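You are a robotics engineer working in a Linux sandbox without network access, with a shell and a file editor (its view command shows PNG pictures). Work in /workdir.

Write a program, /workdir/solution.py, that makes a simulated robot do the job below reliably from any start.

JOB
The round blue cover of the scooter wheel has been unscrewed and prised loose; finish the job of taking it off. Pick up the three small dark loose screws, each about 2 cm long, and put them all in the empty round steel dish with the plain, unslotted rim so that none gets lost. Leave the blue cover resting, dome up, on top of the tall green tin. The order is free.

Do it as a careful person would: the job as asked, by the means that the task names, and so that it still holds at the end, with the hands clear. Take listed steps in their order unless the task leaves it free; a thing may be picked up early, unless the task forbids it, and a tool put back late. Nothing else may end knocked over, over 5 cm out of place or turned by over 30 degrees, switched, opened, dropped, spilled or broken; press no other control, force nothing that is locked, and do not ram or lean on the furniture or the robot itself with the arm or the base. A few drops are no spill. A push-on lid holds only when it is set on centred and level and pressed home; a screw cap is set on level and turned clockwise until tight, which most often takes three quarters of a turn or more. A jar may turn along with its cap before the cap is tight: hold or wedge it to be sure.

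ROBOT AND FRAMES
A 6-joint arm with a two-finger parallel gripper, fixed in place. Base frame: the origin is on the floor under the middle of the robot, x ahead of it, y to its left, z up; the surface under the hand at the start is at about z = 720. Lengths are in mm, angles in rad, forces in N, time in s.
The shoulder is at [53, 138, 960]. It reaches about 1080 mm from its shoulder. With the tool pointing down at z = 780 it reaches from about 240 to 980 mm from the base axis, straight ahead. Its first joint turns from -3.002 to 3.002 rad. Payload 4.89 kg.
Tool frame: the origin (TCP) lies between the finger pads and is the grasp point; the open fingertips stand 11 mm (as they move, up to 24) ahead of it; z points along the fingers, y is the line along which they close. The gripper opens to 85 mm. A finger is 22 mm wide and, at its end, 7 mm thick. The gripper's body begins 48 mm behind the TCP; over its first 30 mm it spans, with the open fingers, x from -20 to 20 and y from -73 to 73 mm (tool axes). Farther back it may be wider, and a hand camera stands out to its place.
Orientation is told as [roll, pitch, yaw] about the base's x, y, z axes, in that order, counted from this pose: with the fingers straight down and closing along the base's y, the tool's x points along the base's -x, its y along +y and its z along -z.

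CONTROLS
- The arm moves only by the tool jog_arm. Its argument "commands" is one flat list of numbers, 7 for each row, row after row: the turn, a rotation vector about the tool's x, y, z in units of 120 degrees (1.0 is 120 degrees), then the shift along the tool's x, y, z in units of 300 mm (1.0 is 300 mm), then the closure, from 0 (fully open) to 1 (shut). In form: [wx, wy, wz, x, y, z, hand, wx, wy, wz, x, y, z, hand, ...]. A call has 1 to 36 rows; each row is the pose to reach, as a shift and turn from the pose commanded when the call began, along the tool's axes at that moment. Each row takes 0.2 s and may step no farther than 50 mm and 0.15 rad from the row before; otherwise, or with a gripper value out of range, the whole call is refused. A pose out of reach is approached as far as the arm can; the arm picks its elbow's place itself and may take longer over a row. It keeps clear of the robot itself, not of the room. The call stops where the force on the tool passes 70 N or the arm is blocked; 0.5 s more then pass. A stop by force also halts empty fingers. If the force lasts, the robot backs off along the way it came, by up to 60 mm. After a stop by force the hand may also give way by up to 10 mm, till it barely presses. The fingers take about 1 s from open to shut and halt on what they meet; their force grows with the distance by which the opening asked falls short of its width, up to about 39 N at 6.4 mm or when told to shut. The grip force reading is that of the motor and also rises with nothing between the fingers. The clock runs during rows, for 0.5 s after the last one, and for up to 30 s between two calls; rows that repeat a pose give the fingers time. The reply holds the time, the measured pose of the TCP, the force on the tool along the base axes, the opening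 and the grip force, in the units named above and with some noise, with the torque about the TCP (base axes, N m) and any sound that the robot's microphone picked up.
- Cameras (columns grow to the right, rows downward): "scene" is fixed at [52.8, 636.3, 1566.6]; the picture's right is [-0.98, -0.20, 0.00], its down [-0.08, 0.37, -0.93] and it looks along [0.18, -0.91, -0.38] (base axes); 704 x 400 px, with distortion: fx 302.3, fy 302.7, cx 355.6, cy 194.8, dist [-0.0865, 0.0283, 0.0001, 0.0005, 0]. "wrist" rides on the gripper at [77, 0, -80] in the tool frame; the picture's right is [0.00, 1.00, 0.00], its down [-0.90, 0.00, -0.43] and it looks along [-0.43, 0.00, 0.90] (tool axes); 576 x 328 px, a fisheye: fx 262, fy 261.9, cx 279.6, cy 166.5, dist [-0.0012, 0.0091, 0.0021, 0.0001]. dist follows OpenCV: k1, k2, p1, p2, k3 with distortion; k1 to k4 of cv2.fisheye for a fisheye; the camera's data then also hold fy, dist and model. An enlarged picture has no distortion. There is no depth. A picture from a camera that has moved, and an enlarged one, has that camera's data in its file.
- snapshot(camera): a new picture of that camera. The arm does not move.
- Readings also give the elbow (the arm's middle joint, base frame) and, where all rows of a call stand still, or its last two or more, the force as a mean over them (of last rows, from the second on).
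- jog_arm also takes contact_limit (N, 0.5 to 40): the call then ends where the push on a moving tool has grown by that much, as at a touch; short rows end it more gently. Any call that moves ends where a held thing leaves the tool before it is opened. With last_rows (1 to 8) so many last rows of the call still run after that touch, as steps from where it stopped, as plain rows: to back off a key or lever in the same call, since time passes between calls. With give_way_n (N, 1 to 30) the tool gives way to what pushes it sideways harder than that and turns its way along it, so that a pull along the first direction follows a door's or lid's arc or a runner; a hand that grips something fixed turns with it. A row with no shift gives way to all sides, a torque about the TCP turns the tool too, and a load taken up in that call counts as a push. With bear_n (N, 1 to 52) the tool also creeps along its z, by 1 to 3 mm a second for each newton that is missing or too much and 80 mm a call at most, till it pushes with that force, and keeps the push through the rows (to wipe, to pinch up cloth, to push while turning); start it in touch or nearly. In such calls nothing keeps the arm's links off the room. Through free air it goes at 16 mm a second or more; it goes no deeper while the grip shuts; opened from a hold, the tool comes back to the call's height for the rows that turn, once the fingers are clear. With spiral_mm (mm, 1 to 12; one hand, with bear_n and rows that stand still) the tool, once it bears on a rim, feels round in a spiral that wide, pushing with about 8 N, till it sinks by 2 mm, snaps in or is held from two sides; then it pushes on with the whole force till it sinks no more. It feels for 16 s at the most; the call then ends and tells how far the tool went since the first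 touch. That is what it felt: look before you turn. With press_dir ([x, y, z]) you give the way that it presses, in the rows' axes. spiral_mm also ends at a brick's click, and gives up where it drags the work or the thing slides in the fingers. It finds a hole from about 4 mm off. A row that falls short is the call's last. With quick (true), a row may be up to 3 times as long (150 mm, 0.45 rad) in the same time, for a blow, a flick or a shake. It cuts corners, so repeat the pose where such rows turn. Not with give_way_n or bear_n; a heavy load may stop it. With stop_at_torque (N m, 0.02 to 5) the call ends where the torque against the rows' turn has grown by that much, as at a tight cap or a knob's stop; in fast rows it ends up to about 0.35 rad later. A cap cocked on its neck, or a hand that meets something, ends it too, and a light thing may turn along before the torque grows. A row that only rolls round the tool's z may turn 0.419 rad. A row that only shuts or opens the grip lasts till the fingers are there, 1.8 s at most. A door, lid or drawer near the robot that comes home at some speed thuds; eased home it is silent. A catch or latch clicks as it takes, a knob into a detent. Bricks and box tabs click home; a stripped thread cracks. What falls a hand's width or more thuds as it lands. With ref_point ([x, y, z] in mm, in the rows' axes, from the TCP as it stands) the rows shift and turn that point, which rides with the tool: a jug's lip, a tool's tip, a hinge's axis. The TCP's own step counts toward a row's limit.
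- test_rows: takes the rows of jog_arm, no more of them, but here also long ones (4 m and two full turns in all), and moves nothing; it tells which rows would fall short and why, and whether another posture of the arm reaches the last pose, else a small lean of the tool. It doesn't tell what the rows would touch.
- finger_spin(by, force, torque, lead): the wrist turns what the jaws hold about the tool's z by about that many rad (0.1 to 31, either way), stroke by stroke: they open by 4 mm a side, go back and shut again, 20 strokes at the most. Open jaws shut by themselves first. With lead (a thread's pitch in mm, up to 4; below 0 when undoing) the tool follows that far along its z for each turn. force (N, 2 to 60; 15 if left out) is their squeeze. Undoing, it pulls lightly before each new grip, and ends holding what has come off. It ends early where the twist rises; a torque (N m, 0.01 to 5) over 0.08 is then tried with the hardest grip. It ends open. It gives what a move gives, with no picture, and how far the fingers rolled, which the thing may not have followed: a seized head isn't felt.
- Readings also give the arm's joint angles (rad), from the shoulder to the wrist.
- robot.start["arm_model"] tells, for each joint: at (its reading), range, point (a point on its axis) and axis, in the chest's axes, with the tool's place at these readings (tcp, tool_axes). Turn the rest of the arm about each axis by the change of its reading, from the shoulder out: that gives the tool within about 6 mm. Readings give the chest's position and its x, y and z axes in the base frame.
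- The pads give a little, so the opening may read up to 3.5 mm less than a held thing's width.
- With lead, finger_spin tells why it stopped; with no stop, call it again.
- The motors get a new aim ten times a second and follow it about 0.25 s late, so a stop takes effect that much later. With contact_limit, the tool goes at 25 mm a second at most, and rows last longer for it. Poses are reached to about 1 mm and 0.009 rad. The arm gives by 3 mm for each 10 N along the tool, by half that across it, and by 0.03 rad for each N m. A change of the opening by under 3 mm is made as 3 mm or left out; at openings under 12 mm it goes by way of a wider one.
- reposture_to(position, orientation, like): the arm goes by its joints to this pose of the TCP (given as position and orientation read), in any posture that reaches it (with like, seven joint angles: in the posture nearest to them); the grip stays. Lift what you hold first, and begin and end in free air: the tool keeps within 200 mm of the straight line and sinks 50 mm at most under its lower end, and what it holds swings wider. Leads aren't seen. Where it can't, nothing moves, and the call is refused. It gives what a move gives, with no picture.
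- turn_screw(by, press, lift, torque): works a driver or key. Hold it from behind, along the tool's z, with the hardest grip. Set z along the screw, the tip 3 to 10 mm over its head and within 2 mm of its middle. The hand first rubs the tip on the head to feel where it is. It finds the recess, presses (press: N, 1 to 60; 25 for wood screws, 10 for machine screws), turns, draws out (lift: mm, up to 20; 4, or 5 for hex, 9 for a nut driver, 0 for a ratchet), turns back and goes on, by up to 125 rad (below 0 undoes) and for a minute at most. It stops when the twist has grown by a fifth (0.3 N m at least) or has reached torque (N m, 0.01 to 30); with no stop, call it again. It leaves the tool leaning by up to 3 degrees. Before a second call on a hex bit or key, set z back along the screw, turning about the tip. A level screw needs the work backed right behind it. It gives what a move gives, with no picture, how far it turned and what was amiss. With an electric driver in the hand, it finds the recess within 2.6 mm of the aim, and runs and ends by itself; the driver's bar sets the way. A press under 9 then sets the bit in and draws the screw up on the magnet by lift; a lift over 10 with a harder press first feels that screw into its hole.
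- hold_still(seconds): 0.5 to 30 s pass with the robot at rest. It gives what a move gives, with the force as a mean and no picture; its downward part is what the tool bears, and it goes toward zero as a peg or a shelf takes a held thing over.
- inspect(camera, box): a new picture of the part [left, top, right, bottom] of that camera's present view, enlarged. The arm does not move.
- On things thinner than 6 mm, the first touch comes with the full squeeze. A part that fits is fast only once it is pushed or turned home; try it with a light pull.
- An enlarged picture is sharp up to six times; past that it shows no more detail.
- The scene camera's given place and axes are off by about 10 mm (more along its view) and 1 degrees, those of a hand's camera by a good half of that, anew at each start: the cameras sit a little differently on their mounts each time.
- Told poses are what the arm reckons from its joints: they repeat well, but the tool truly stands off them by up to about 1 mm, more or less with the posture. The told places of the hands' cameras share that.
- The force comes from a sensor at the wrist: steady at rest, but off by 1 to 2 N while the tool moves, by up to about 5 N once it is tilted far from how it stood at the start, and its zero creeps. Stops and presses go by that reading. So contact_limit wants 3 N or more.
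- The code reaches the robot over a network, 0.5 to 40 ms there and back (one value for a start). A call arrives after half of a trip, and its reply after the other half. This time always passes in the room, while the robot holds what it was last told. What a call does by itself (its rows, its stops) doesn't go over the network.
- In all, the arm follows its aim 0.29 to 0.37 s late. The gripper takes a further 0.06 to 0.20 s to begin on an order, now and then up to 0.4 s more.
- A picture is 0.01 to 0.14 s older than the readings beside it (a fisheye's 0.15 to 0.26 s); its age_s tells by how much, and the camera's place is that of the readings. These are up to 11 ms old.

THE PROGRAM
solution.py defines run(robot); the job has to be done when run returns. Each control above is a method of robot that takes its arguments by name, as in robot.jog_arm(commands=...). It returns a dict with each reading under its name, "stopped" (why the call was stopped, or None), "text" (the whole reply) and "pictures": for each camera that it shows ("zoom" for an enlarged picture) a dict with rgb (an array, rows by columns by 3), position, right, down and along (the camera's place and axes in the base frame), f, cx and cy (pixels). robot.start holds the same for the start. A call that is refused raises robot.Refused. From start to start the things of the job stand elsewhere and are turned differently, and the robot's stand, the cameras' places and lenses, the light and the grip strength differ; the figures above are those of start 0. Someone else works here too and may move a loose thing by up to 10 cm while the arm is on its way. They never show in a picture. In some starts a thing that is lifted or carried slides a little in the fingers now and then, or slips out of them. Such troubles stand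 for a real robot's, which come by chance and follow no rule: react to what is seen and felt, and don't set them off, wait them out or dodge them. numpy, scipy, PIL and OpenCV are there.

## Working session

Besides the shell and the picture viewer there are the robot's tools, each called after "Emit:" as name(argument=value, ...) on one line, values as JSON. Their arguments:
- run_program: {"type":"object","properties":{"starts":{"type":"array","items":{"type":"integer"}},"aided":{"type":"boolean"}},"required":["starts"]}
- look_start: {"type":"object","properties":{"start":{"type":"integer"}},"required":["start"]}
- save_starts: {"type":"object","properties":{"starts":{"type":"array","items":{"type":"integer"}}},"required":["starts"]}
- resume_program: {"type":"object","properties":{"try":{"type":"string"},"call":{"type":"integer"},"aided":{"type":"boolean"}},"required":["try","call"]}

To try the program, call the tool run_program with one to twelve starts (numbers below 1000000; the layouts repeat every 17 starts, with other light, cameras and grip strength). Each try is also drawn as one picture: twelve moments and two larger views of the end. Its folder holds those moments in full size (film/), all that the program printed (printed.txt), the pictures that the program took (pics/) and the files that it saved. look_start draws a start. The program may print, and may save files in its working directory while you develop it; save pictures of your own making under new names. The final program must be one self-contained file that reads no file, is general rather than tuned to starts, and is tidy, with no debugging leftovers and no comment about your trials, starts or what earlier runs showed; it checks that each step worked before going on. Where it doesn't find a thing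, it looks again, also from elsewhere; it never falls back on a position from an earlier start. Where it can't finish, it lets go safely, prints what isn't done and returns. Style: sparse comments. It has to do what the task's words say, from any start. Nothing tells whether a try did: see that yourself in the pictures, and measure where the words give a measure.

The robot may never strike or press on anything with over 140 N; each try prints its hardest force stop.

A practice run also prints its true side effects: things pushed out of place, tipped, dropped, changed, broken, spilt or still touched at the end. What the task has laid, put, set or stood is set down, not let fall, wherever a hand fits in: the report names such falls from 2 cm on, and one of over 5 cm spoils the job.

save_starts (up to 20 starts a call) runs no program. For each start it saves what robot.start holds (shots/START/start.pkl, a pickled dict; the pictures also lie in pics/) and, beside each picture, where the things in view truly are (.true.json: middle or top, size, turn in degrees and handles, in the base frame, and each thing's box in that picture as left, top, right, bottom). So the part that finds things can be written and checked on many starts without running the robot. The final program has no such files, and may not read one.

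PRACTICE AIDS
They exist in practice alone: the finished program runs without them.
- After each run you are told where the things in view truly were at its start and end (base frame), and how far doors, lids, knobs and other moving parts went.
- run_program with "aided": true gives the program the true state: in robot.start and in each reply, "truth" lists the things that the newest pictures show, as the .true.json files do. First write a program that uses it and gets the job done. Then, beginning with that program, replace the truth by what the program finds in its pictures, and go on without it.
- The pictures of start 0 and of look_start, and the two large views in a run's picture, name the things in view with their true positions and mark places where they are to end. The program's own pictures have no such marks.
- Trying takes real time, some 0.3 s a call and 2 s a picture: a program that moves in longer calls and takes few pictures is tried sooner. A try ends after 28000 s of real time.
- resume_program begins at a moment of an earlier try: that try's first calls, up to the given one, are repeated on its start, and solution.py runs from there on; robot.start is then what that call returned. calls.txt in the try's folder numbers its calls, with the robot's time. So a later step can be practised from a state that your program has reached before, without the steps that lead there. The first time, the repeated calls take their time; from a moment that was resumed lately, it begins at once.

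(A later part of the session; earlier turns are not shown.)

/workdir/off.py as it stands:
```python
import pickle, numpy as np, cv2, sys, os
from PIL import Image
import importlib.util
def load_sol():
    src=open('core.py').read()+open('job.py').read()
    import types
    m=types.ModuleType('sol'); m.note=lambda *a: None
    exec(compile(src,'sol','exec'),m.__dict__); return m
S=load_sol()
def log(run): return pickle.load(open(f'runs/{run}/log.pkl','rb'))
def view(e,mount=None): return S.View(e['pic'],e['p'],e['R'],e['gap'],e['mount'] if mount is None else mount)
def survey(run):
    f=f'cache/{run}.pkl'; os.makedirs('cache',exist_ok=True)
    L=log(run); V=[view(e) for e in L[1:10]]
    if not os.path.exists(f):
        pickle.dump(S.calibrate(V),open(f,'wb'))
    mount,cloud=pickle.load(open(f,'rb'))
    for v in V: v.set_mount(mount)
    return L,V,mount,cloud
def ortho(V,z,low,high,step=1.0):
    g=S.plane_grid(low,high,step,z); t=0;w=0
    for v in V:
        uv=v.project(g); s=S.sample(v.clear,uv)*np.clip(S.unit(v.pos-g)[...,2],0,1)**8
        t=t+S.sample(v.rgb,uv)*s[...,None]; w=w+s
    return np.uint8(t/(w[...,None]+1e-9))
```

```bash
cd /workdir && cat job.py && cat foot.py && cat foot_drop.py && cat build.sh && ls
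```

```text
# ---------------------------------------------------------------- the job

class Bench:
    """What is known of the workplace, and safe ways through it."""

    def __init__(self, arm):
        self.arm = arm
        self.room = self.dish = self.cover = self.tin = None
        self.screws = []

    def survey(self):
        """Look over the bench, calibrate the hand camera and find the things of the job."""
        arm, views = self.arm, []
        arm.move([arm.p[0], arm.p[1], max(arm.p[2], 1100)], DOWN)
        for shift in ((0, 0, 0), (-35, 45, 0), (30, -50, 20)):
            for tcp, (yaw, pitch, roll) in SURVEY:
                arm.move(np.add(tcp, shift), turn(yaw * UP) @ Rot.from_euler('xy', [roll, pitch]).as_matrix() @ DOWN)
                views.append(arm.look())
            try:
                arm.mount, cloud = calibrate(views)
                room = self.room = Room(views, cloud)
                break
            except Trouble:
                continue
        else:
            raise Trouble('the bench could not be made out')
        note('room', arm.mount, room.table, room.board, room.wheel, room.front, len(cloud))
        self.dish = find_dish(views, room.table, WORK_LOW, WORK_HIGH)
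        self.cover = find_cover(views, room.table + WHEEL_HEIGHT)
        self.tin = find_tin(views, room.table)
        for centre, radius in ((self.dish, 90), (self.tin, 100), (self.cover and self.cover.centre, 150)):
            if centre is not None:
                room.forget(centre, radius)
        return views

    def obstacles(self, *more, over=0.0, cover=True):
        clouds = [self.room.things[self.room.things[:, 2] > over], self.room.tyre, *more]
        if self.dish is not None:
            clouds.append(solid(densely(DISH, 6.0), self.dish, n=120))
        if self.tin is not None:
            clouds.append(solid(densely(TIN + ((0, TIN[1][1]),), 10.0), self.tin))
        if cover and self.cover is not None:
            clouds.append(self.cover.points())
        return Obstacles(*clouds)

    def within_reach(self, p, R):
        """The point, drawn toward the robot as far as the arm needs."""
        pulled = (p - pull * outward(p) for pull in range(0, 300, 20))
        return next((q for q in pulled if self.arm.solve(q, R) is not None), p)

    def travel(self, p, R, *avoid, step=40.0):
        """Go to a pose in free air, rising over what stands in between. True on arrival."""
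        arm, obstacles = self.arm, self.obstacles(*avoid, *[screw.points() for screw in self.screws])
        gap = max(arm.gap, arm.asked_gap)
        needed = min(24.0, obstacles.clearance([arm.pose, (p, R)], gap) - 1)
        routes = []
        for rise in (None, 0, 40, 80, 130, 180):
            route = [(p, R)]
            if rise is not None:
                z = max(arm.p[2], p[2]) + rise
                route = [(self.within_reach(np.r_[q[:2], z], S), S) for q, S in (arm.pose, (p, R))] + route
            way = [pose for a, b in zip([arm.pose] + route, route) for pose in between(a, b, 25)]
            routes.append((min(obstacles.clearance(way, gap), needed), route))
            if routes[-1][0] >= needed:
                break
        *stations, _ = max(routes, key=lambda entry: entry[0])[1]
        for q, S in stations:
            if min(np.linalg.norm(q - arm.p), np.linalg.norm(q - p)) > 2 and not arm.move(q, S, step) and arm.stopped:
                return False
        return arm.move(p, R, step)

    def aim_at(self, spot, distance, swing=0.0, lean=0.15):
        """Bring the camera about that far from the spot, facing it; swing walks round it."""
        arm, obstacles = self.arm, self.obstacles()
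        eye, along = arm.view.tool.T @ (arm.view.pos - arm.view.tcp), arm.view.tool.T @ arm.view.axes[:, 2]
        heading = np.arctan2(spot[1], spot[0]) + swing
        options = itertools.product((0.0, 0.2, -0.2, 0.4, 0.6), (0, 50, 100, 170, 250))
        for more, farther in sorted(options, key=lambda option: 300 * abs(option[0]) + option[1]):
            R = hand_down(heading, lean + more, toward(heading))
            p = spot - R @ (eye + along * (distance + farther))
            if obstacles.clearance([(p, R)], arm.asked_gap) > 35 and arm.solve(p, R) is not None:
                return self.travel(p, R)
        return False

    def views_of(self, spot, distance, swings, lean=0.15):
        return [self.arm.look() for swing in swings if self.aim_at(spot, distance, swing, lean)]

    def spots(self, near=None):
        """Places to look at that cover the bench, beginning with a likely one."""
        spots = plane_grid((560, -780), (900, 300), 250.0, self.room.table).reshape(-1, 3)
        spots = sorted(spots, key=lambda spot: apart(spot, self.arm.p if near is None else near))
        return spots if near is None else [np.r_[near[:2], self.room.table]] + spots


class ScrewTask:
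    """Put the loose screws into the dish."""

    def __init__(self, bench):
        self.bench, self.arm, self.room = bench, bench.arm, bench.room
        self.in_dish, self.doubtful, self.misses, self.leads = [], [], [], []
        self.carried = self.stored = 0

    def run(self, views):
        arm = self.arm
        self.list_screws(views, self.room.board, WORK_LOW, WORK_HIGH, 0.5)
        if self.bench.dish is None:
            self.view_dish()
        for _ in range(15):
            arm.grip(FULL_GAP)
            screw, views = self.next_screw()
            held = self.pick(screw, views)
            if held is None:
                self.leads.append(screw.centre)
                continue
            try:
                delivered = self.deliver(held)
            finally:
                if arm.holding():
                    self.put_back(screw, held)
            place, self.carried, self.stored = arm.p, self.carried + 1, self.stored + delivered
            arm.grip(FULL_GAP)
            before = len(self.in_dish)
            self.view_dish()
            self.stored = max(self.stored, len(self.in_dish))
            note('stored', self.stored, len(self.in_dish))
            if min(self.carried, len(self.in_dish)) >= SCREW_COUNT:
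                return
            if len(self.in_dish) <= before:
                self.leads.append(place)

    def list_screws(self, views, level, low, high, least):
        """Note the screws outside the dish that the views suggest on a level."""
        dish, surface = self.bench.dish, cKDTree(self.room.surfaces[level][:, :2])

        def wanted(xy):
            outside = dish is None or level > dish[2] or apart(xy, dish) > DISH[0][0]
            new = all(other.level != level or apart(xy, other.centre) > 10 for other in self.doubtful)
            return outside and new and np.hypot(*xy) < 1150 and surface.query(xy)[0] < 150

        low, high = np.maximum(low, surface.mins - 80), np.minimum(high, surface.maxes + 80)
        found = find_screws(views, level, low, high, wanted, least) if views and all(high > low) else []
        self.bench.screws = sorted(found[:SCREW_COUNT], key=lambda screw: len(self.missed_at(screw)))

    def missed_at(self, screw):
        return [R for centre, R in self.misses if apart(centre, screw.centre) < 15]

    def search_spots(self):
        """Where a screw was last in the hand, then the board, then the bench."""
        board = self.room.surfaces[self.room.board]
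        edge = np.percentile(board[:, 0], 2)
        leads = self.leads[::-1][:3]
        spots = [np.r_[lead[:2], self.room.board] for lead in leads[:1] if lead[0] > edge - 20]
        spots += [np.r_[lead[:2], self.room.table] for lead in leads if lead[0] < edge + 20]
        spots += [np.array([edge + 80, y, self.room.board]) for y in np.percentile(board[:, 1], [70, 20])]
        return spots + self.bench.spots(self.bench.dish)

    def look_closely(self, screw):
        """The screw as two enlarged views from different sides show it, and those views."""
        def fit(*views):
            return fit_screw(views, screw.centre, screw.level, 8.0)

        def zooms(*stands):
            return [self.arm.zoom(screw.centre, 60) for swing, lean in stands
                    if self.bench.aim_at(screw.centre, 270.0, swing, lean)]

        views = zooms((-0.7, 0.15), (0.7, 0.15))
        seen = fit(*views)
        if 0.3 < seen.score < SURE_SCORE:
            # Something may hide a part of it.
            views += zooms((1.5, 0.0), (0.0, -0.35), (-1.5, 0.0))
            views = sorted(views, key=lambda view: fit(view).score)[-2:]
            seen = fit(*views)
        note('confirm', screw.centre, screw.score, seen.centre, seen.heading, seen.score)
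        return seen, views

    def next_screw(self):
        """A screw outside the dish with close views of it; the search widens until one is found."""
        bench = self.bench
        for spot in [None] + self.search_spots():
            if spot is not None:
                views = bench.views_of(spot, 300.0, (-0.5, 0.0, 0.5))
                self.list_screws(views, spot[2], spot[:2] - 230, spot[:2] + 230, 0.45)
            while bench.screws:
                screw, views = self.look_closely(bench.screws.pop(0))
                if screw.score > SURE_SCORE:
                    return screw, views
                if screw.score > 0.3:
                    self.doubtful.append(screw)
        raise Trouble('no other loose screw was found')

    @staticmethod
    def hover(p, R):
        return p + 30 * UP - 25 * R[:, 2]

    def plan_grasp(self, screw, clutter):
        """The hand's turn that takes the screw most surely, or None."""
        tall = self.bench.obstacles(over=screw.level + 30)
        low = Obstacles(clutter, [screw.centre - 100 * UP])
        radial, missed = np.arctan2(screw.centre[1], screw.centre[0]), self.missed_at(screw)
        if screw.standing:
            yaws = [(radial + d, 0.0) for d in np.arange(-8, 9) * np.pi / 16]
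        else:
            square_on = radial + (screw.heading - radial + np.pi / 2) % np.pi - np.pi / 2
            skews = ((0.0, 0), (-0.25, 3), (0.25, 3), (-0.5, 8), (0.5, 8), (np.pi / 2, 12))
            yaws = [(square_on + skew + flip, cost) for skew, cost in skews for flip in (0, -np.pi, np.pi)]
        leans = [(0.0, 0)] + list(itertools.product((0.12, 0.24, 0.38, 0.55, 0.72), range(3)))
        options = []
        for (yaw, cost), (lean, way) in itertools.product(yaws, leans):
            R = hand_down(yaw, lean, toward((radial, yaw, yaw + np.pi)[way]))
            p, gap, bite = screw.grasp(R)
            poses = between((self.hover(p, R), R), (p, R), 8)
            room = tall.clearance(poses, gap)
            if abs(yaw - radial) < 2.6 and bite > 2 and room > 0:
                cost += 15 * lean + 25 * abs(R[2, 1]) + 1.5 * abs(yaw - radial) - 4 * min(bite, 5)
                cost += 14 * sum(Rot.from_matrix(R.T @ S).magnitude() < 0.4 for S in missed)
                cost -= 0.7 * min(room, 20) + np.interp(low.clearance(poses, gap), (-3, 2, 10), (-22, 0, 6))
                options.append((cost, p, R))
        for _, p, R in sorted(options, key=lambda option: option[0]):
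            if all(self.arm.solve(q, R) is not None for q in (p + 10 * outward(p), self.hover(p, R), p + 35 * UP)):
                note('grasp', p, R[:, 2], R[:, 1], screw.grasp(R)[1:], tall.clearance([(p, R)], 28), low.clearance([(p, R)], 28))
                return R
        return None

    def pick(self, screw, views):
        """Take the screw and lift it; its points in the tool frame, or None."""
        arm, clutter = self.arm, clutter_round(screw, views)
        R = self.plan_grasp(screw, clutter)
        if R is None:
            self.doubtful.append(screw)
            return None
        self.misses.append((screw.centre, R))
        p, gap, _ = screw.grasp(R)
        arm.grip(gap)
        if not self.bench.travel(self.hover(p, R), R, screw.points(), clutter):
            return None
        view = arm.zoom(screw.centre, 30)
        note('hover', fit_screw([view], screw.centre, screw.level, 5.0).score)
        if fit_screw([view], screw.centre, screw.level, 5.0).score < 0.48:
            return None
        screw = fit_screw(views + [view], screw.centre, screw.level, 3.0)
        p = screw.grasp(R)[0]
        arm.move(p + 24 * UP, R, 20.0)
        if not arm.move(p, R, 8.0, touch=5.0) and np.linalg.norm(arm.p - p) > 2.5:
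            arm.move(self.hover(p, R), R, 15.0)
            return None
        arm.grip(0.0)
        note('closed', screw.centre, screw.heading, screw.score, arm.p - p, arm.gap)
        held = (screw.points() - arm.p) @ arm.R
        if not 3.5 < arm.gap < 23:
            arm.grip(gap)
        arm.move(p + 35 * UP, R, 15.0)
        return held if arm.holding() else None

    def view_dish(self):
        """Look into the dish from above and note where it and the screws in it are."""
        bench, arm = self.bench, self.arm
        for spot in bench.spots(bench.dish):
            bench.aim_at(spot + 20 * UP, 330.0, lean=-0.1)
            dish = find_dish([arm.look()], self.room.table, spot[:2] - 200, spot[:2] + 200)
            if dish is not None:
                break
        else:
            raise Trouble('the steel dish was not found')
        bench.dish, self.in_dish, radius = dish, [], DISH[0][0]
        for swing in (0.0, -0.9, 0.9):
            bench.aim_at(dish + 20 * UP, 330.0, swing, -0.1)
            found = find_screws([arm.zoom(dish + 20 * UP, 85)], dish[2] + DISH[1][1], dish[:2] - radius,
                                dish[:2] + radius, lambda xy: apart(xy, dish) < radius, 0.44, 9.0)
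            found = [screw for screw in found if apart(screw.centre, dish) < DISH[1][0]]
            self.in_dish = max(self.in_dish, found, key=len)
            if len(self.in_dish) >= min(self.carried, SCREW_COUNT):
                return

    @staticmethod
    def release_pose(held, R, spot):
        """The TCP at which the held screw, or else a fingertip, is just over the spot."""
        lowest = (np.vstack([held, fingertips(np.ptp(held[:, 1]) + 12)]) @ R.T)[:, 2].min()
        return np.r_[(spot - R @ held.mean(0))[:2], spot[2] + 0.7 - lowest]

    def plan_release(self, held, blocked):
        """The pose that sets the held screw on a free part of the dish's floor."""
        floor, gap = self.bench.dish + DISH[1][1] * UP, np.ptp(held[:, 1]) + 12
        obstacles = self.bench.obstacles(*[screw.points() for screw in self.in_dish])
        shifts = [np.zeros(3)] + [r * toward(a) for r in (15, 30) for a in np.arange(10) * np.pi / 5]
        options = []
        for shift, yaw, lean in itertools.product(shifts, (0.0, -0.6, 0.6), (0.0, 0.2, 0.4)):
            R = hand_down(np.arctan2(floor[1], floor[0]) + yaw, lean, outward(floor))
            p = self.release_pose(held, R, floor + shift)
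            room = obstacles.clearance(between((p - 110 * R[:, 2], R), (p, R), 8), gap)
            cost = 15 * lean + 2 * abs(yaw) - 0.02 * np.linalg.norm(shift) - min(room, 14)
            options.append((cost + 20 * sum(apart(p, q) < 14 for q in blocked), p, R))
< truncated lines 294-314 >
...rm.holding() and np.linalg.norm(arm.p - p) < 13
                    blocked.append(p)
                note('set down', released, arm.p - p, arm.gap)
                if released:
                    arm.grip(arm.gap + 12)
                arm.move(above, R, 20.0)
            if arm.holding():
                self.view_dish()
            if not arm.holding():
                return released
        raise Trouble('the screw could not be set down in the dish')

    def put_back(self, screw, held):
        arm, R = self.arm, self.misses[-1][1]
        p = self.release_pose(held, R, np.r_[screw.centre[:2], screw.level])
        self.bench.travel(self.hover(p, R), R, step=25.0)
        arm.move(p, R, 6.0, touch=4.0)
        arm.grip(arm.gap + 12)
        arm.move(self.hover(p, R), R, 15.0)


class CoverTask:
    """Take the cover by its rim with a level hand and rest it on the tin."""

    def __init__(self, bench):
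        self.bench, self.arm, self.room = bench, bench.arm, bench.room
        self.seat_height = self.room.table + TIN[1][1] - SEAT_DEPTH
        self.upright = self.arm.q
        self.placed = False

    def run(self):
        arm, bench = self.arm, self.bench
        for _ in range(6):
            self.locate()
            if self.is_seated():
                return
            heading = self.pinch()
            if heading is None:
                continue
            home = arm.pose
            try:
                self.carry_to_tin(heading)
            finally:
                if arm.holding():
                    self.put_back(home)
            self.look_after_carry()
        if bench.cover is not None and bench.tin is not None:
            self.is_seated()

    def is_seated(self):
        """Note whether the cover rests on the tin; True if it is also well centred."""
        cover, tin = self.bench.cover, self.bench.tin
        note('result', cover.centre - tin, cover.centre[2] - self.seat_height, cover.tilt)
        self.placed = apart(cover.centre, tin) < 45 and abs(cover.centre[2] - self.seat_height) < 12 and cover.tilt < 0.17
        return self.placed and apart(cover.centre, tin) < 18

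    def locate(self):
        """Look from above for whichever of the cover and the tin is not known."""
        bench, table = self.bench, self.room.table
        for spot in bench.spots(self.room.wheel - (0, 200, 0)):
            if bench.cover is None or bench.tin is None:
                self.turn_hand_down()
                views = bench.views_of(spot + 100 * UP, 400.0, (-0.6, 0.0, 0.6), 0.0)
                bench.cover = bench.cover or find_cover(views, table + WHEEL_HEIGHT)
                bench.tin = find_tin(views, table) if bench.tin is None else bench.tin
        if bench.cover is None or bench.tin is None:
            raise Trouble('the cover or the green tin was not found')

    def turn_hand_down(self):
        arm = self.arm
        if arm.q[5] < 0:
            arm.move(np.r_[arm.p[:2], max(arm.p[2], 1060)])
            if not any(arm.reposture(np.array(p, float), DOWN, self.upright) for p in TURNING_PLACES):
                raise Trouble('the hand cannot be turned down')

    def turn_hand_level(self, centre):
        """Go to where the level hand overlooks the cover, with the wrist flipped. The heading it faces."""
        arm, obstacles, headings = self.arm, self.bench.obstacles(), []
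        for heading in np.arange(-1.7, 1.2, 0.1):
            pose = self.overlook(centre, heading, 85), hand_level(heading)
            if self.side_posture(*pose) is not None and obstacles.clearance([pose], FULL_GAP) > 5:
                headings.append(heading)
        for heading in sorted(headings, key=lambda h: abs(h - np.median(headings))):
            p, R = self.overlook(centre, heading, max(190, 1020 - centre[2])), hand_level(heading)
            q = self.side_posture(p, R)
            if arm.q[5] < 0:
                arrived = arm.follow([(np.r_[arm.p[:2], max(arm.p[2], 980)], arm.R), (p, R)])
            else:
                arrived = q is not None and any(self.bench.travel(np.array(start), DOWN) and arm.reposture(p, R, q)
                                                for start in TURNING_PLACES)
            if arrived:
                return heading
        raise Trouble('the hand cannot be turned level at the cover')

    def side_posture(self, p, R, margin=0.08):
        """Joint angles for the pose with the wrist flipped, or None."""
        q = self.arm.solve(p, R, SIDE_POSTURE, margin)
        return q if q is not None and q[5] < -0.35 else None

    @staticmethod
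    def overlook(centre, heading, height):
        return centre - 185 * toward(heading) + height * UP

    def view_from_side(self, centre, heading, heights):
        views = []
        for height in heights:
            self.arm.move(self.overlook(centre, heading, height), hand_level(heading))
            views.append(self.arm.look())
        return views

    def pinch_headings(self, cover):
        """Headings from which the rim can be pinched, those with most room under it first."""
        top = plane_grid((self.room.front, cover.centre[1] - 450), cover.centre + 450, 8.0, self.room.table)
        obstacles, options = self.bench.obstacles(top.reshape(-1, 3), cover=False), []
        for heading in np.arange(-1.7, 1.2, 0.05):
            p, R = cover.pinch(heading)
            before = p - 0.85 * RIM_APPROACH * R[:, 2]
            room = obstacles.clearance(between((before, R), (p, R), 5), PINCH_GAP)
            q = self.side_posture(before, R, 0.06)
            if room > -2 and q is not None and self.arm.solve(p, R, q) is not None:
                options.append((min(room, 10) - 60 * max(q[3] - 2.68, 0) - abs(q[3] - 2.5), heading))
        note('headings', sorted(options, reverse=True)[:4])
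        return [heading for _, heading in sorted(options, reverse=True)]

    def pinch(self):
        """Take the cover by its rim. The heading it is held from, or None."""
        arm, bench = self.arm, self.bench
        centre = bench.cover.centre
        if not self.pinch_headings(bench.cover):
            raise Trouble('no part of the rim of the cover can be reached')
        heading = self.turn_hand_level(centre)
        arm.grip(FULL_GAP)
        cover = bench.cover = find_cover(self.view_from_side(centre, heading, (170, 85)), centre[2], centre)
        if cover is None or apart(cover.centre, centre) > 25:
            return None
        for heading in self.pinch_headings(cover)[:12]:
            p, R = cover.pinch(heading)
            p, before = p + 1.5 * UP, p + 1.5 * UP - 0.85 * RIM_APPROACH * R[:, 2]
            if arm.can_pass((before + 45 * UP, R), (before, R), (p, R)):
                break
        else:
            raise Trouble('the arm cannot pass to the rim of the cover')
        arm.grip(PINCH_GAP)
        arm.move(before + 45 * UP, R, 25.0)
        if arm.move(before, R, 15.0, touch=10.0):
            arm.move(p, R, 8.0, touch=6.0)
        note('at rim', heading, arm.p - p)
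        if np.linalg.norm(arm.p - p) < 9:
            arm.grip(0.0)
            note('pinched', arm.gap)
            if arm.holding() and arm.gap < 10:
                return heading
        self.let_go(PINCH_GAP)
        return None

    def let_go(self, gap):
        arm = self.arm
        arm.grip(gap)
        arm.move(arm.p - RIM_APPROACH * arm.R[:, 2], step=12.0)
        arm.move(arm.p + 70 * UP, step=25.0)

    def seat_heading(self, heading):
        """The heading, near the given one, that leaves the hand most room at the tin."""
        seat = Cover(np.r_[self.bench.tin[:2], self.seat_height])
        obstacles, options = Obstacles(self.room.things, self.room.tyre), []
        for h in np.arange(-1.5, 0.3, 0.1):
            p, R = seat.pinch(h)
            if all(self.side_posture(q, R, 0.15) is not None for q in (p + CARRY_HEIGHT * UP, p - RIM_APPROACH * R[:, 2])):
                room = obstacles.clearance(between((p - RIM_APPROACH * R[:, 2], R), (p, R), 3), RELEASE_GAP)
                options.append((min(room, 40) - 10 * abs(h - heading), h))
        return max(options)[1] if options else heading

    def carry_to_tin(self, heading):
        """Carry the pinched cover over and set it down on the tin, unless it leaves the fingers."""
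        arm, bench = self.arm, self.bench
        p, R = Cover(np.zeros(3)).pinch(heading)
        centre, normal = R.T @ -p, R.T @ UP
        heading = self.seat_heading(heading)

        def over(xy, height):
            """The hand's pose with the cover level and its middle that high over its seat."""
            R = hand_level(heading)
            R = turn(np.cross(R @ normal, UP)) @ R
            return np.r_[xy[:2], self.seat_height + height] - R @ centre, R

        def carry(*poses, step=20.0, touch=None):
            arm.follow(list(poses), step, touch)
            return arm.holding()

        def look():
            """A new view, which also tells how the cover now sits in the fingers."""
            nonlocal centre, normal
            cover = fit_held_cover(arm.look(), Cover(arm.p + arm.R @ centre, arm.R @ normal))
            note('held', cover.centre, cover.normal, arm.gap)
            centre, normal = arm.R.T @ (cover.centre - arm.p), arm.R.T @ cover.normal
            return arm.view

        lifted, goal = (arm.p + 50 * UP, arm.R), over(bench.tin, CARRY_HEIGHT)
        p, R = between(lifted, goal, 4)[0]
        if not carry((arm.p + 8 * UP, arm.R), lifted, (np.r_[p[:2], goal[0][2]], R), goal, step=35.0):
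            return
        for shift in ((0, 0, 0), (0, 130, 0), (-110, -60, 0), (90, -90, 0)):
            for _ in range(3):
                p, R = over(bench.tin + shift, CARRY_HEIGHT)
                if apart(p, arm.p) > 4 and not carry((p, R)):
                    return
                tin = find_tin([look()], self.room.table, bench.tin)
                if tin is None:
                    break
                moved, shift = apart(tin, bench.tin + shift) > 6, np.zeros(3)
                bench.tin = tin if moved else (tin + bench.tin) / 2
                if not moved:
                    if carry(over(bench.tin, 18), step=20.0):
                        carry(over(bench.tin, -1.5), step=5.0, touch=5.0)
                        note('seated', arm.p + arm.R @ centre, arm.gap)
                        self.let_go(RELEASE_GAP)
                    return
        bench.tin = None

    def put_back(self, home):
        arm, (p, R) = self.arm, home
        height = self.seat_height + CARRY_HEIGHT + 10
        arm.follow([(np.r_[arm.p[:2], height], arm.R), (np.r_[p[:2], height], R), (p + 20 * UP, R)], 20.0)
        arm.move(p, R, 5.0, 6.0)
        self.let_go(PINCH_GAP)

    def look_after_carry(self):
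        """See where the cover is now, from where the hand let go of it or lost it."""
        arm, bench = self.arm, self.bench
        heading, seated = np.arctan2(arm.R[1, 2], arm.R[0, 2]), arm.asked_gap > 0
        centre = arm.p + (PINCH_RADIUS + RIM_APPROACH) * toward(heading) - 70 * UP
        arm.grip(FULL_GAP)
        views = self.view_from_side(centre, heading, (70, 150))
        bench.cover = find_cover(views, centre[2] if seated else self.room.table + WHEEL_HEIGHT / 2, centre)
        tin = find_tin(views, self.room.table, bench.tin)
        bench.tin = bench.tin if tin is None else tin


def run(robot):
    bench = Bench(Arm(robot))
    try:
        views = bench.survey()
    except (Trouble, robot.Refused) as trouble:
        print(f'Nothing is done: {trouble}.')
        return
    screws, cover = ScrewTask(bench), CoverTask(bench)
    for step in (lambda: screws.run(views), cover.run):
        try:
            step()
        except (Trouble, robot.Refused) as trouble:
            print(f'Gave up a step: {trouble}.')
    if screws.stored < SCREW_COUNT:
        print(f'Not done: only {screws.stored} of {SCREW_COUNT} screws are in the dish.')
    if not cover.placed:
        print('Not done: the cover is not resting on the green tin.')
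    if screws.stored >= SCREW_COUNT and cover.placed:
        print('Done: the screws are in the dish and the cover rests on the tin.')


# ---- dev only
import pickle, time, traceback
_LOG, _TXT, _T = [], [], [0.0]
def _fmt(x):
    if isinstance(x, (float, np.floating)): return f'{x:.2f}'
    if isinstance(x, np.ndarray): return '[' + ' '.join(f'{v:.1f}' if abs(x).max() > 3 else f'{v:.3f}' for v in x.ravel()) + ']'
    if isinstance(x, (list, tuple)): return '(' + ', '.join(_fmt(v) for v in x) + ')'
    return str(x)[:110]
def note(*a):
    _TXT.append(f'{_T[0]:6.1f} #{len(_LOG)-1} ' + ' '.join(_fmt(x) for x in a))
class _Spy:
    def __init__(s, robot): s.r = robot; s.start = robot.start; s.Refused = robot.Refused; s.truth = None
    def __getattr__(s, n):
        def call(**k):
            r = getattr(s.r, n)(**k)
            _T[0] = r.get('time', _T[0]); _Spy.truth = r.get('truth')
            for l in r['text'].split('\n'):
                if any(w in l for w in ('sound', 'thud', 'heard')): note('SOUND', l)
            return r
        return call
_init = View.__init__
def _vinit(s, pic, tcp, tool, gap, mount):
    _init(s, pic, tcp, tool, gap, mount)
    _LOG.append(dict(pic=pic, p=tcp, R=tool, gap=gap, mount=mount, truth=getattr(_Spy, 'truth', None), tag=f'{_T[0]}'))
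View.__init__ = _vinit
_run = run
def run(robot):
    t = time.process_time()
    try:
        _run(_Spy(robot))
    except Exception:
        print(traceback.format_exc()[-900:])
    finally:
        note('cpu', time.process_time() - t)
        open('notes.txt', 'w').write('\n'.join(_TXT) + '\n')
        pickle.dump(_LOG, open('log.pkl', 'wb'))
_deliver = ScrewTask.deliver
_left = [3]
def _dropper(self, held):
    if _left[0] > 0 and self.arm.p[2] > 840:
        _left[0] -= 1
        rng = np.random.default_rng(int(abs(self.arm.p[1] * 1000 + self.arm.mount[0] * 1e4)))
        p, R = self.plan_release(held, [])
        above = p - 110 * R[:, 2]
        t = rng.uniform(0.15, 0.75)
        q = self.arm.p + (above - self.arm.p) * t; q[2] = max(self.arm.p[2], above[2])
        rows = between(self.arm.pose, (q, self.arm.R), int(np.linalg.norm(q - self.arm.p) / 30) + 1)
        more = [(q + unit((above - q) * [1, 1, 0]) * 25 * k, self.arm.R) for k in (1, 2)]
        cmd = self.arm._rows(rows)
        self.arm.asked_gap = 40.0
        cmd[-1] = 1 - 40 / 85
        cmd += self.arm._rows(more)
        self.arm._read(self.arm.robot.jog_arm(commands=cmd))
        note('DROPPED', q)
        return False
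    return _deliver(self, held)
ScrewTask.deliver = _dropper
CoverTask.run = lambda self: None
cat core.py job.py foot.py > solution.py && python3 -c "import solution"
build.sh
cache
core.py
core_v1.py
core_v3.py
dev.py
exp1.py
exp2.py
exp3.py
foot.py
foot_drop.py
job.py
job_v1.py
job_v3.py
lib0.py
mont.py
off.py
pics
pics.py
runs
shots
show.py
solution.py
start0
summ.py
t1.py
t10.py
t11.py
t12.py
t13.py
t14.py
t15.py
t2.py
t3.py
t4.py
t5.py
t6.py
t7.py
t8.py
t9.py
v
vis.py
```

```bash
cd /workdir && sed -n 350,492p core.py
```

```text
        # Matches by likeness alone count only next to matched features.
        tops = tops[cKDTree(cloud[abs(cloud[:, 2] - self.board) > 30]).query(tops)[0] < 35]
        things = np.vstack([cloud, tops, board, board - 20 * UP])
        self.things = things[(things[:, 2] > self.table + 15) & (things[:, 0] > self.front)]
        self.forget(self.wheel, WHEEL_RADIUS + 25)
        self.tyre = solid(densely(WHEEL, 4.0), self.wheel, n=300)

    def forget(self, centre, radius):
        """Drop the points of a thing that has a model of its own."""
        self.things = self.things[ranges(self.things, centre) > radius]


class Obstacles:
    def __init__(self, *clouds):
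        self.tree = cKDTree(np.vstack(clouds))

    def clearance(self, poses, gap):
        spheres = hand_spheres(gap)
        centres = np.array([p + spheres[:, :3] @ R.T for p, R in poses])
        return float((self.tree.query(centres, distance_upper_bound=120)[0] - spheres[:, 3]).min())


# ---------------------------------------------------------------- the dish, the cover and the tin

def find_dish(views, table, low, high, least=0.52):
    """The foot of the round dish with a plain rim and a blank floor, or None."""
    step, pad = 2.0, 90
    v, u = np.mgrid[-42:43, -42:43] * step
    rho, phi = np.hypot(u, v), np.arctan2(v, u)
    total = weight = 0.0
    for view, (radius, height) in itertools.product(views, DISH):
        grid = plane_grid(np.subtract(low, pad), np.add(high, pad), step, table + height)
        uv = view.project(grid)
        flat = sample(smooth(view.rgb, max(0.5, 0.4 * step * view.f[0] / (view.pos[2] - table))), uv)
        steep = np.float32(np.clip(3 * unit(view.pos - grid)[..., 2] - 2, 0, 1))
        seen = cv2.erode(sample(view.clear, uv), square(5)) * steep
        edges = edge_field(flat, 0.7, 0.03) * seen[..., None]
        ring = np.exp(-0.5 * ((rho - radius) / 1.6) ** 2)
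        kernel = ring = ring / ring.sum()
        if (radius, height) == DISH[1]:
            inside = (rho > 15) & (rho < radius - 9)
            kernel = ring - inside / inside.sum()
        for i, wave in enumerate((np.cos, np.sin)):
            total = total + cv2.filter2D(edges[..., i], -1, kernel * wave(2 * phi))
        weight = weight + cv2.filter2D(seen, -1, ring)
    score = total / np.maximum(weight, min(0.3 * weight.max() + 0.7, 2.5))
    best = np.unravel_index(score.argmax(), score.shape)
    note('dish', grid[best][:2], score[best])
    return np.r_[grid[best][:2], table] if score[best] > least else None


def colour_strength(view, colour):
    """Positive where the picture shows the colour, crossing zero halfway up a blurred edge."""
    r, g, b = cv2.split(smooth(view.rgb, 0.8))
    if colour == 'blue':
        chroma, least = b - (r + 2 * g) / 3, 0.2 * b + 7
    else:
        chroma, least = np.minimum(g - r, 4 * (g - b)) - 2 * np.maximum(r - b, 0), 0.13 * g + 2.5
    return chroma - np.maximum(least, 0.45 * cv2.dilate(chroma, square(5)))


def outlines(view, colour):
    """For each large patch of the colour, the rays along the unhidden part of its outline."""
    free = view.clear.copy()
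    if colour == 'green':
        free[ndimage.binary_dilation(colour_strength(view, 'blue') > 0, iterations=3)] = 0
    free = cv2.erode(free, square(5))
    mask = np.uint8(cv2.resize(colour_strength(view, colour), None, fx=3, fy=3) > 0)
    mask = cv2.morphologyEx(cv2.morphologyEx(mask, cv2.MORPH_OPEN, square(5)), cv2.MORPH_CLOSE, square(13))
    found = []
    for contour in cv2.findContours(mask, cv2.RETR_EXTERNAL, cv2.CHAIN_APPROX_NONE)[0]:
        if cv2.contourArea(contour) > 9 * 500:
            uv = (contour[::8, 0] + 0.5) / 3 - 0.5
            uv = uv[free[tuple(np.int32(np.round(uv)).T[::-1])] > 0]
            if len(uv) > 30:
                found.append((view, view.local_rays(uv) @ view.axes.T))
    return found


def outline_error(view, rays, points):
    """How far (mm) each ray passes outside the convex outline of the points."""
    d = points - view.pos
    along = unit(unit(d).mean(0))
    across = np.column_stack(frame_on(along))
    flat = d @ across / np.maximum(d @ along, 1.0)[:, None]
    hull = flat[cv2.convexHull(np.float32(flat), returnPoints=False)[:, 0]]
    normal = unit((np.roll(hull, -1, 0) - hull) @ [[0, -1], [1, 0]])
    cos = np.maximum(rays @ along, 0.1)
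    beyond = (rays @ across / cos[:, None]) @ normal.T - np.sum(normal * hull, 1)
    return max(np.linalg.norm(d.mean(0)), 200.0) * cos * beyond.max(1)


def fit_outlines(patches, model, x, spreads=(20, 5, 1.2), prior=0.01):
    """Parameters that lay the model's silhouette on the patches, starting from x."""
    first = np.array(x, float)

    def errors(step):
        points = model(first + step)
        return np.concatenate([outline_error(*patch, points) for patch in patches] + [step * prior])

    step = np.zeros(len(first))
    for spread in spreads:
        step = optimize.least_squares(errors, step, loss='cauchy', f_scale=spread, max_nfev=25).x
    return first + step


def find_by_outline(views, colour, model, height, placed, expected):
    """The model's parameters that most of the coloured outlines agree on, or None.

    Fits start from the expected parameters and from placed(point), for each patch's point at the height.
    """
    patches = [patch for view in views for patch in outlines(view, colour)]

    def agreeing(x, tolerance):
        points = model(x)
        return [p for p in patches if np.percentile(abs(outline_error(*p, points)), 35) < tolerance]

    def support(x):
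        return sum(np.sum(abs(outline_error(*p, model(x))) < 2.5) for p in agreeing(x, 3.5))

    def refine(x):
        for tolerance in (25, 6):
            x = fit_outlines(agreeing(x, tolerance), model, x)
        return x

    fits = [] if expected is None else [refine(expected)]
    for view, rays in sorted(patches, key=lambda p: -len(p[1]))[:6]:
        ray = unit(rays.mean(0))
        explained = any(np.median(abs(outline_error(view, rays, model(x)))) < 3.5 for x in fits)
        if ray[2] < -0.12 and not explained:
            guess = placed(view.pos + ray * (height - view.pos[2]) / ray[2])
            fits.append(refine(fit_outlines([(view, rays)], model, guess, (20, 5), 0.1)))
    best = max(fits, key=support, default=None)
    note(colour, best, None if best is None else (support(best), len(agreeing(best, 3.5)), len(views)))
    if best is None or support(best) < 70 or len(agreeing(best, 3.5)) < min(2, len(views)):
        return None
    return best


class Cover:
    """The cover by the middle of its rim and its normal."""
```

```bash
cd /workdir && sed -n 288,320p job.py; cat summ.py; cat t10.py; cat pics.py; ls runs | tail -8; ls runs/022*
```

```text
        for shift, yaw, lean in itertools.product(shifts, (0.0, -0.6, 0.6), (0.0, 0.2, 0.4)):
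            R = hand_down(np.arctan2(floor[1], floor[0]) + yaw, lean, outward(floor))
            p = self.release_pose(held, R, floor + shift)
            room = obstacles.clearance(between((p - 110 * R[:, 2], R), (p, R), 8), gap)
            cost = 15 * lean + 2 * abs(yaw) - 0.02 * np.linalg.norm(shift) - min(room, 14)
            options.append((cost + 20 * sum(apart(p, q) < 14 for q in blocked), p, R))
        for _, p, R in sorted(options, key=lambda option: option[0]):
            if self.arm.solve(p, R) is not None:
                note('release', p, R[:, 2], obstacles.clearance([(p, R)], gap))
                return p, R
        raise Trouble('the dish is out of reach')

    def dish_in_place(self):
        dish = self.bench.dish
        seen = find_dish([self.arm.look()], dish[2], dish[:2] - 30, dish[:2] + 30, 0.28)
        return seen is not None and apart(seen, dish) < 8

    def deliver(self, held):
        """Set the held screw down in the dish. False if it left the fingers before that."""
        arm, blocked = self.arm, []
        for _ in range(5):
            p, R = self.plan_release(held, blocked)
            above, released = p - 110 * R[:, 2], False
            if self.bench.travel(above, R, step=30.0):
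                if arm.move(p - 45 * R[:, 2], R, 25.0) and self.dish_in_place() and arm.move(p - 18 * R[:, 2], R, 15.0):
                    arm.move(p, R, 6.0, touch=4.0)
                    released = arm.holding() and np.linalg.norm(arm.p - p) < 13
                    blocked.append(p)
                note('set down', released, arm.p - p, arm.gap)
                if released:
                    arm.grip(arm.gap + 12)
                arm.move(above, R, 20.0)
            if arm.holding():
import sys,re,glob
for d in sorted(glob.glob(f'runs/{sys.argv[1]}_*'),key=lambda d:int(d.split('start')[1])):
    L=open(d+'/notes.txt').read().split('\n'); out=[]
    for l in L:
        w=l.split()
        if len(w)<3: continue
        t,k=w[0],w[2]
        if k=='confirm': out.append(f"c{w[-1]}{'S' if w[-2]=='None' else 'L'}")
        elif k=='hover' and float(w[-1])<0.6: out.append(f'HOVER{w[-1]}')
        elif k=='closed': out.append(f'g{float(w[-1]):.1f}')
        elif 'left the tool' in l: out.append(f'SLIP@{t}{re.findall(r"\[.*?\]",l)[1]}')
        elif k=='short' and 'changed by' not in l: out.append('SHORT@'+t)
        elif k=='stored': out.append(f'={w[3]}/{w[4]}')
        elif k=='set' and w[4]=='False': out.append('NOSET')
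        elif k=='pinched': out.append(f'| P{float(w[-1]):.1f}')
        elif k=='held': out.append(f'h{float(w[-1]):.1f}')
        elif k=='result' and abs(float(w[-2]))<50: out.append('R'+re.findall(r"\[.*?\]",l)[0]+w[-1])
    print(d.split('start')[1].rjust(4),' '.join(out))
from off import *
import types
def room_of(run):
    f=f'cache/{run}_room.pkl'
    L,V,mount,cloud=survey(run)
    if not os.path.exists(f):
        pickle.dump(S.Room(V,cloud).__dict__,open(f,'wb'))
    r=S.Room.__new__(S.Room); r.__dict__=pickle.load(open(f,'rb'))
    return L,V,cloud,r
if __name__=='__main__':
  for run in sys.argv[1:]:
    L,V,cloud,room=room_of(run)
    cover=S.find_cover(V,room.table+94); room.forget(cover.centre,150)
    print(run,room.wheel,cover.centre)
    top = S.plane_grid((room.front, cover.centre[1] - 450), cover.centre + 450, 8.0, room.table).reshape(-1,3)
    for h in (-1.2,-1.1,-1.0,-0.9,-0.8,-0.6,-0.4):
        p,R=cover.pinch(h); sp=S.hand_spheres(20.); out=[]
        for name,c in (('things',room.things),('tyre',room.tyre),('top',top)):
            T=S.cKDTree(c); C=np.array([q+sp[:,:3]@R.T for q,_ in S.between((p-54*R[:,2],R),(p,R),5)])
            d,i=T.query(C); d=d-sp[:,3]; k=np.unravel_index(d.argmin(),d.shape)
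            out.append(f'{name} {d[k]:.1f} sph{sp[k[1]].round()} at {c[i[k]].round()}')
        print(h,' | '.join(out))
import sys, pickle, numpy as np, cv2
from PIL import Image
# pics.py run out cols width idx...
run, out, cols, w = sys.argv[1], sys.argv[2], int(sys.argv[3]), int(sys.argv[4])
L = pickle.load(open(f'runs/{run}/log.pkl','rb'))
ims=[]
for i in map(int, sys.argv[5:]):
    im = np.ascontiguousarray(L[i]['pic']['rgb']); s=w/im.shape[1]
    im = cv2.resize(im,None,fx=s,fy=s,interpolation=cv2.INTER_CUBIC)
    cv2.putText(im,f'#{i}',(5,18),0,0.6,(255,0,0),2); ims.append(im)
H=max(i.shape[0] for i in ims); rows=(len(ims)+cols-1)//cols
M=np.zeros((rows*H,cols*w,3),np.uint8)
for k,im in enumerate(ims): M[k//cols*H:k//cols*H+im.shape[0],k%cols*w:k%cols*w+im.shape[1]]=im[:,:w]
Image.fromarray(M).save(out)
022_start70
022_start71
022_start72
022_start74
022_start77
022_start78
022_start81
022_start83
runs/022_start68:
calls.txt
film
film.png
log.pkl
notes.txt
pics
printed.txt
solution.py

runs/022_start69:
calls.txt
film
film.png
log.pkl
notes.txt
pics
printed.txt
solution.py

runs/022_start70:
calls.txt
film
film.png
log.pkl
notes.txt
pics
printed.txt
solution.py

runs/022_start71:
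calls.txt
film
film.png
log.pkl
notes.txt
pics
printed.txt
solution.py

runs/022_start72:
calls.txt
film
film.png
log.pkl
notes.txt
pics
printed.txt
solution.py

runs/022_start74:
calls.txt
film
film.png
log.pkl
notes.txt
pics
printed.txt
solution.py

runs/022_start77:
calls.txt
film
film.png
log.pkl
notes.txt
pics
printed.txt
solution.py

runs/022_start78:
calls.txt
film
film.png
log.pkl
notes.txt
pics
printed.txt
solution.py

runs/022_start81:
calls.txt
film
film.png
log.pkl
notes.txt
pics
printed.txt
solution.py

runs/022_start83:
calls.txt
film
film.png
log.pkl
notes.txt
pics
printed.txt
solution.py
```

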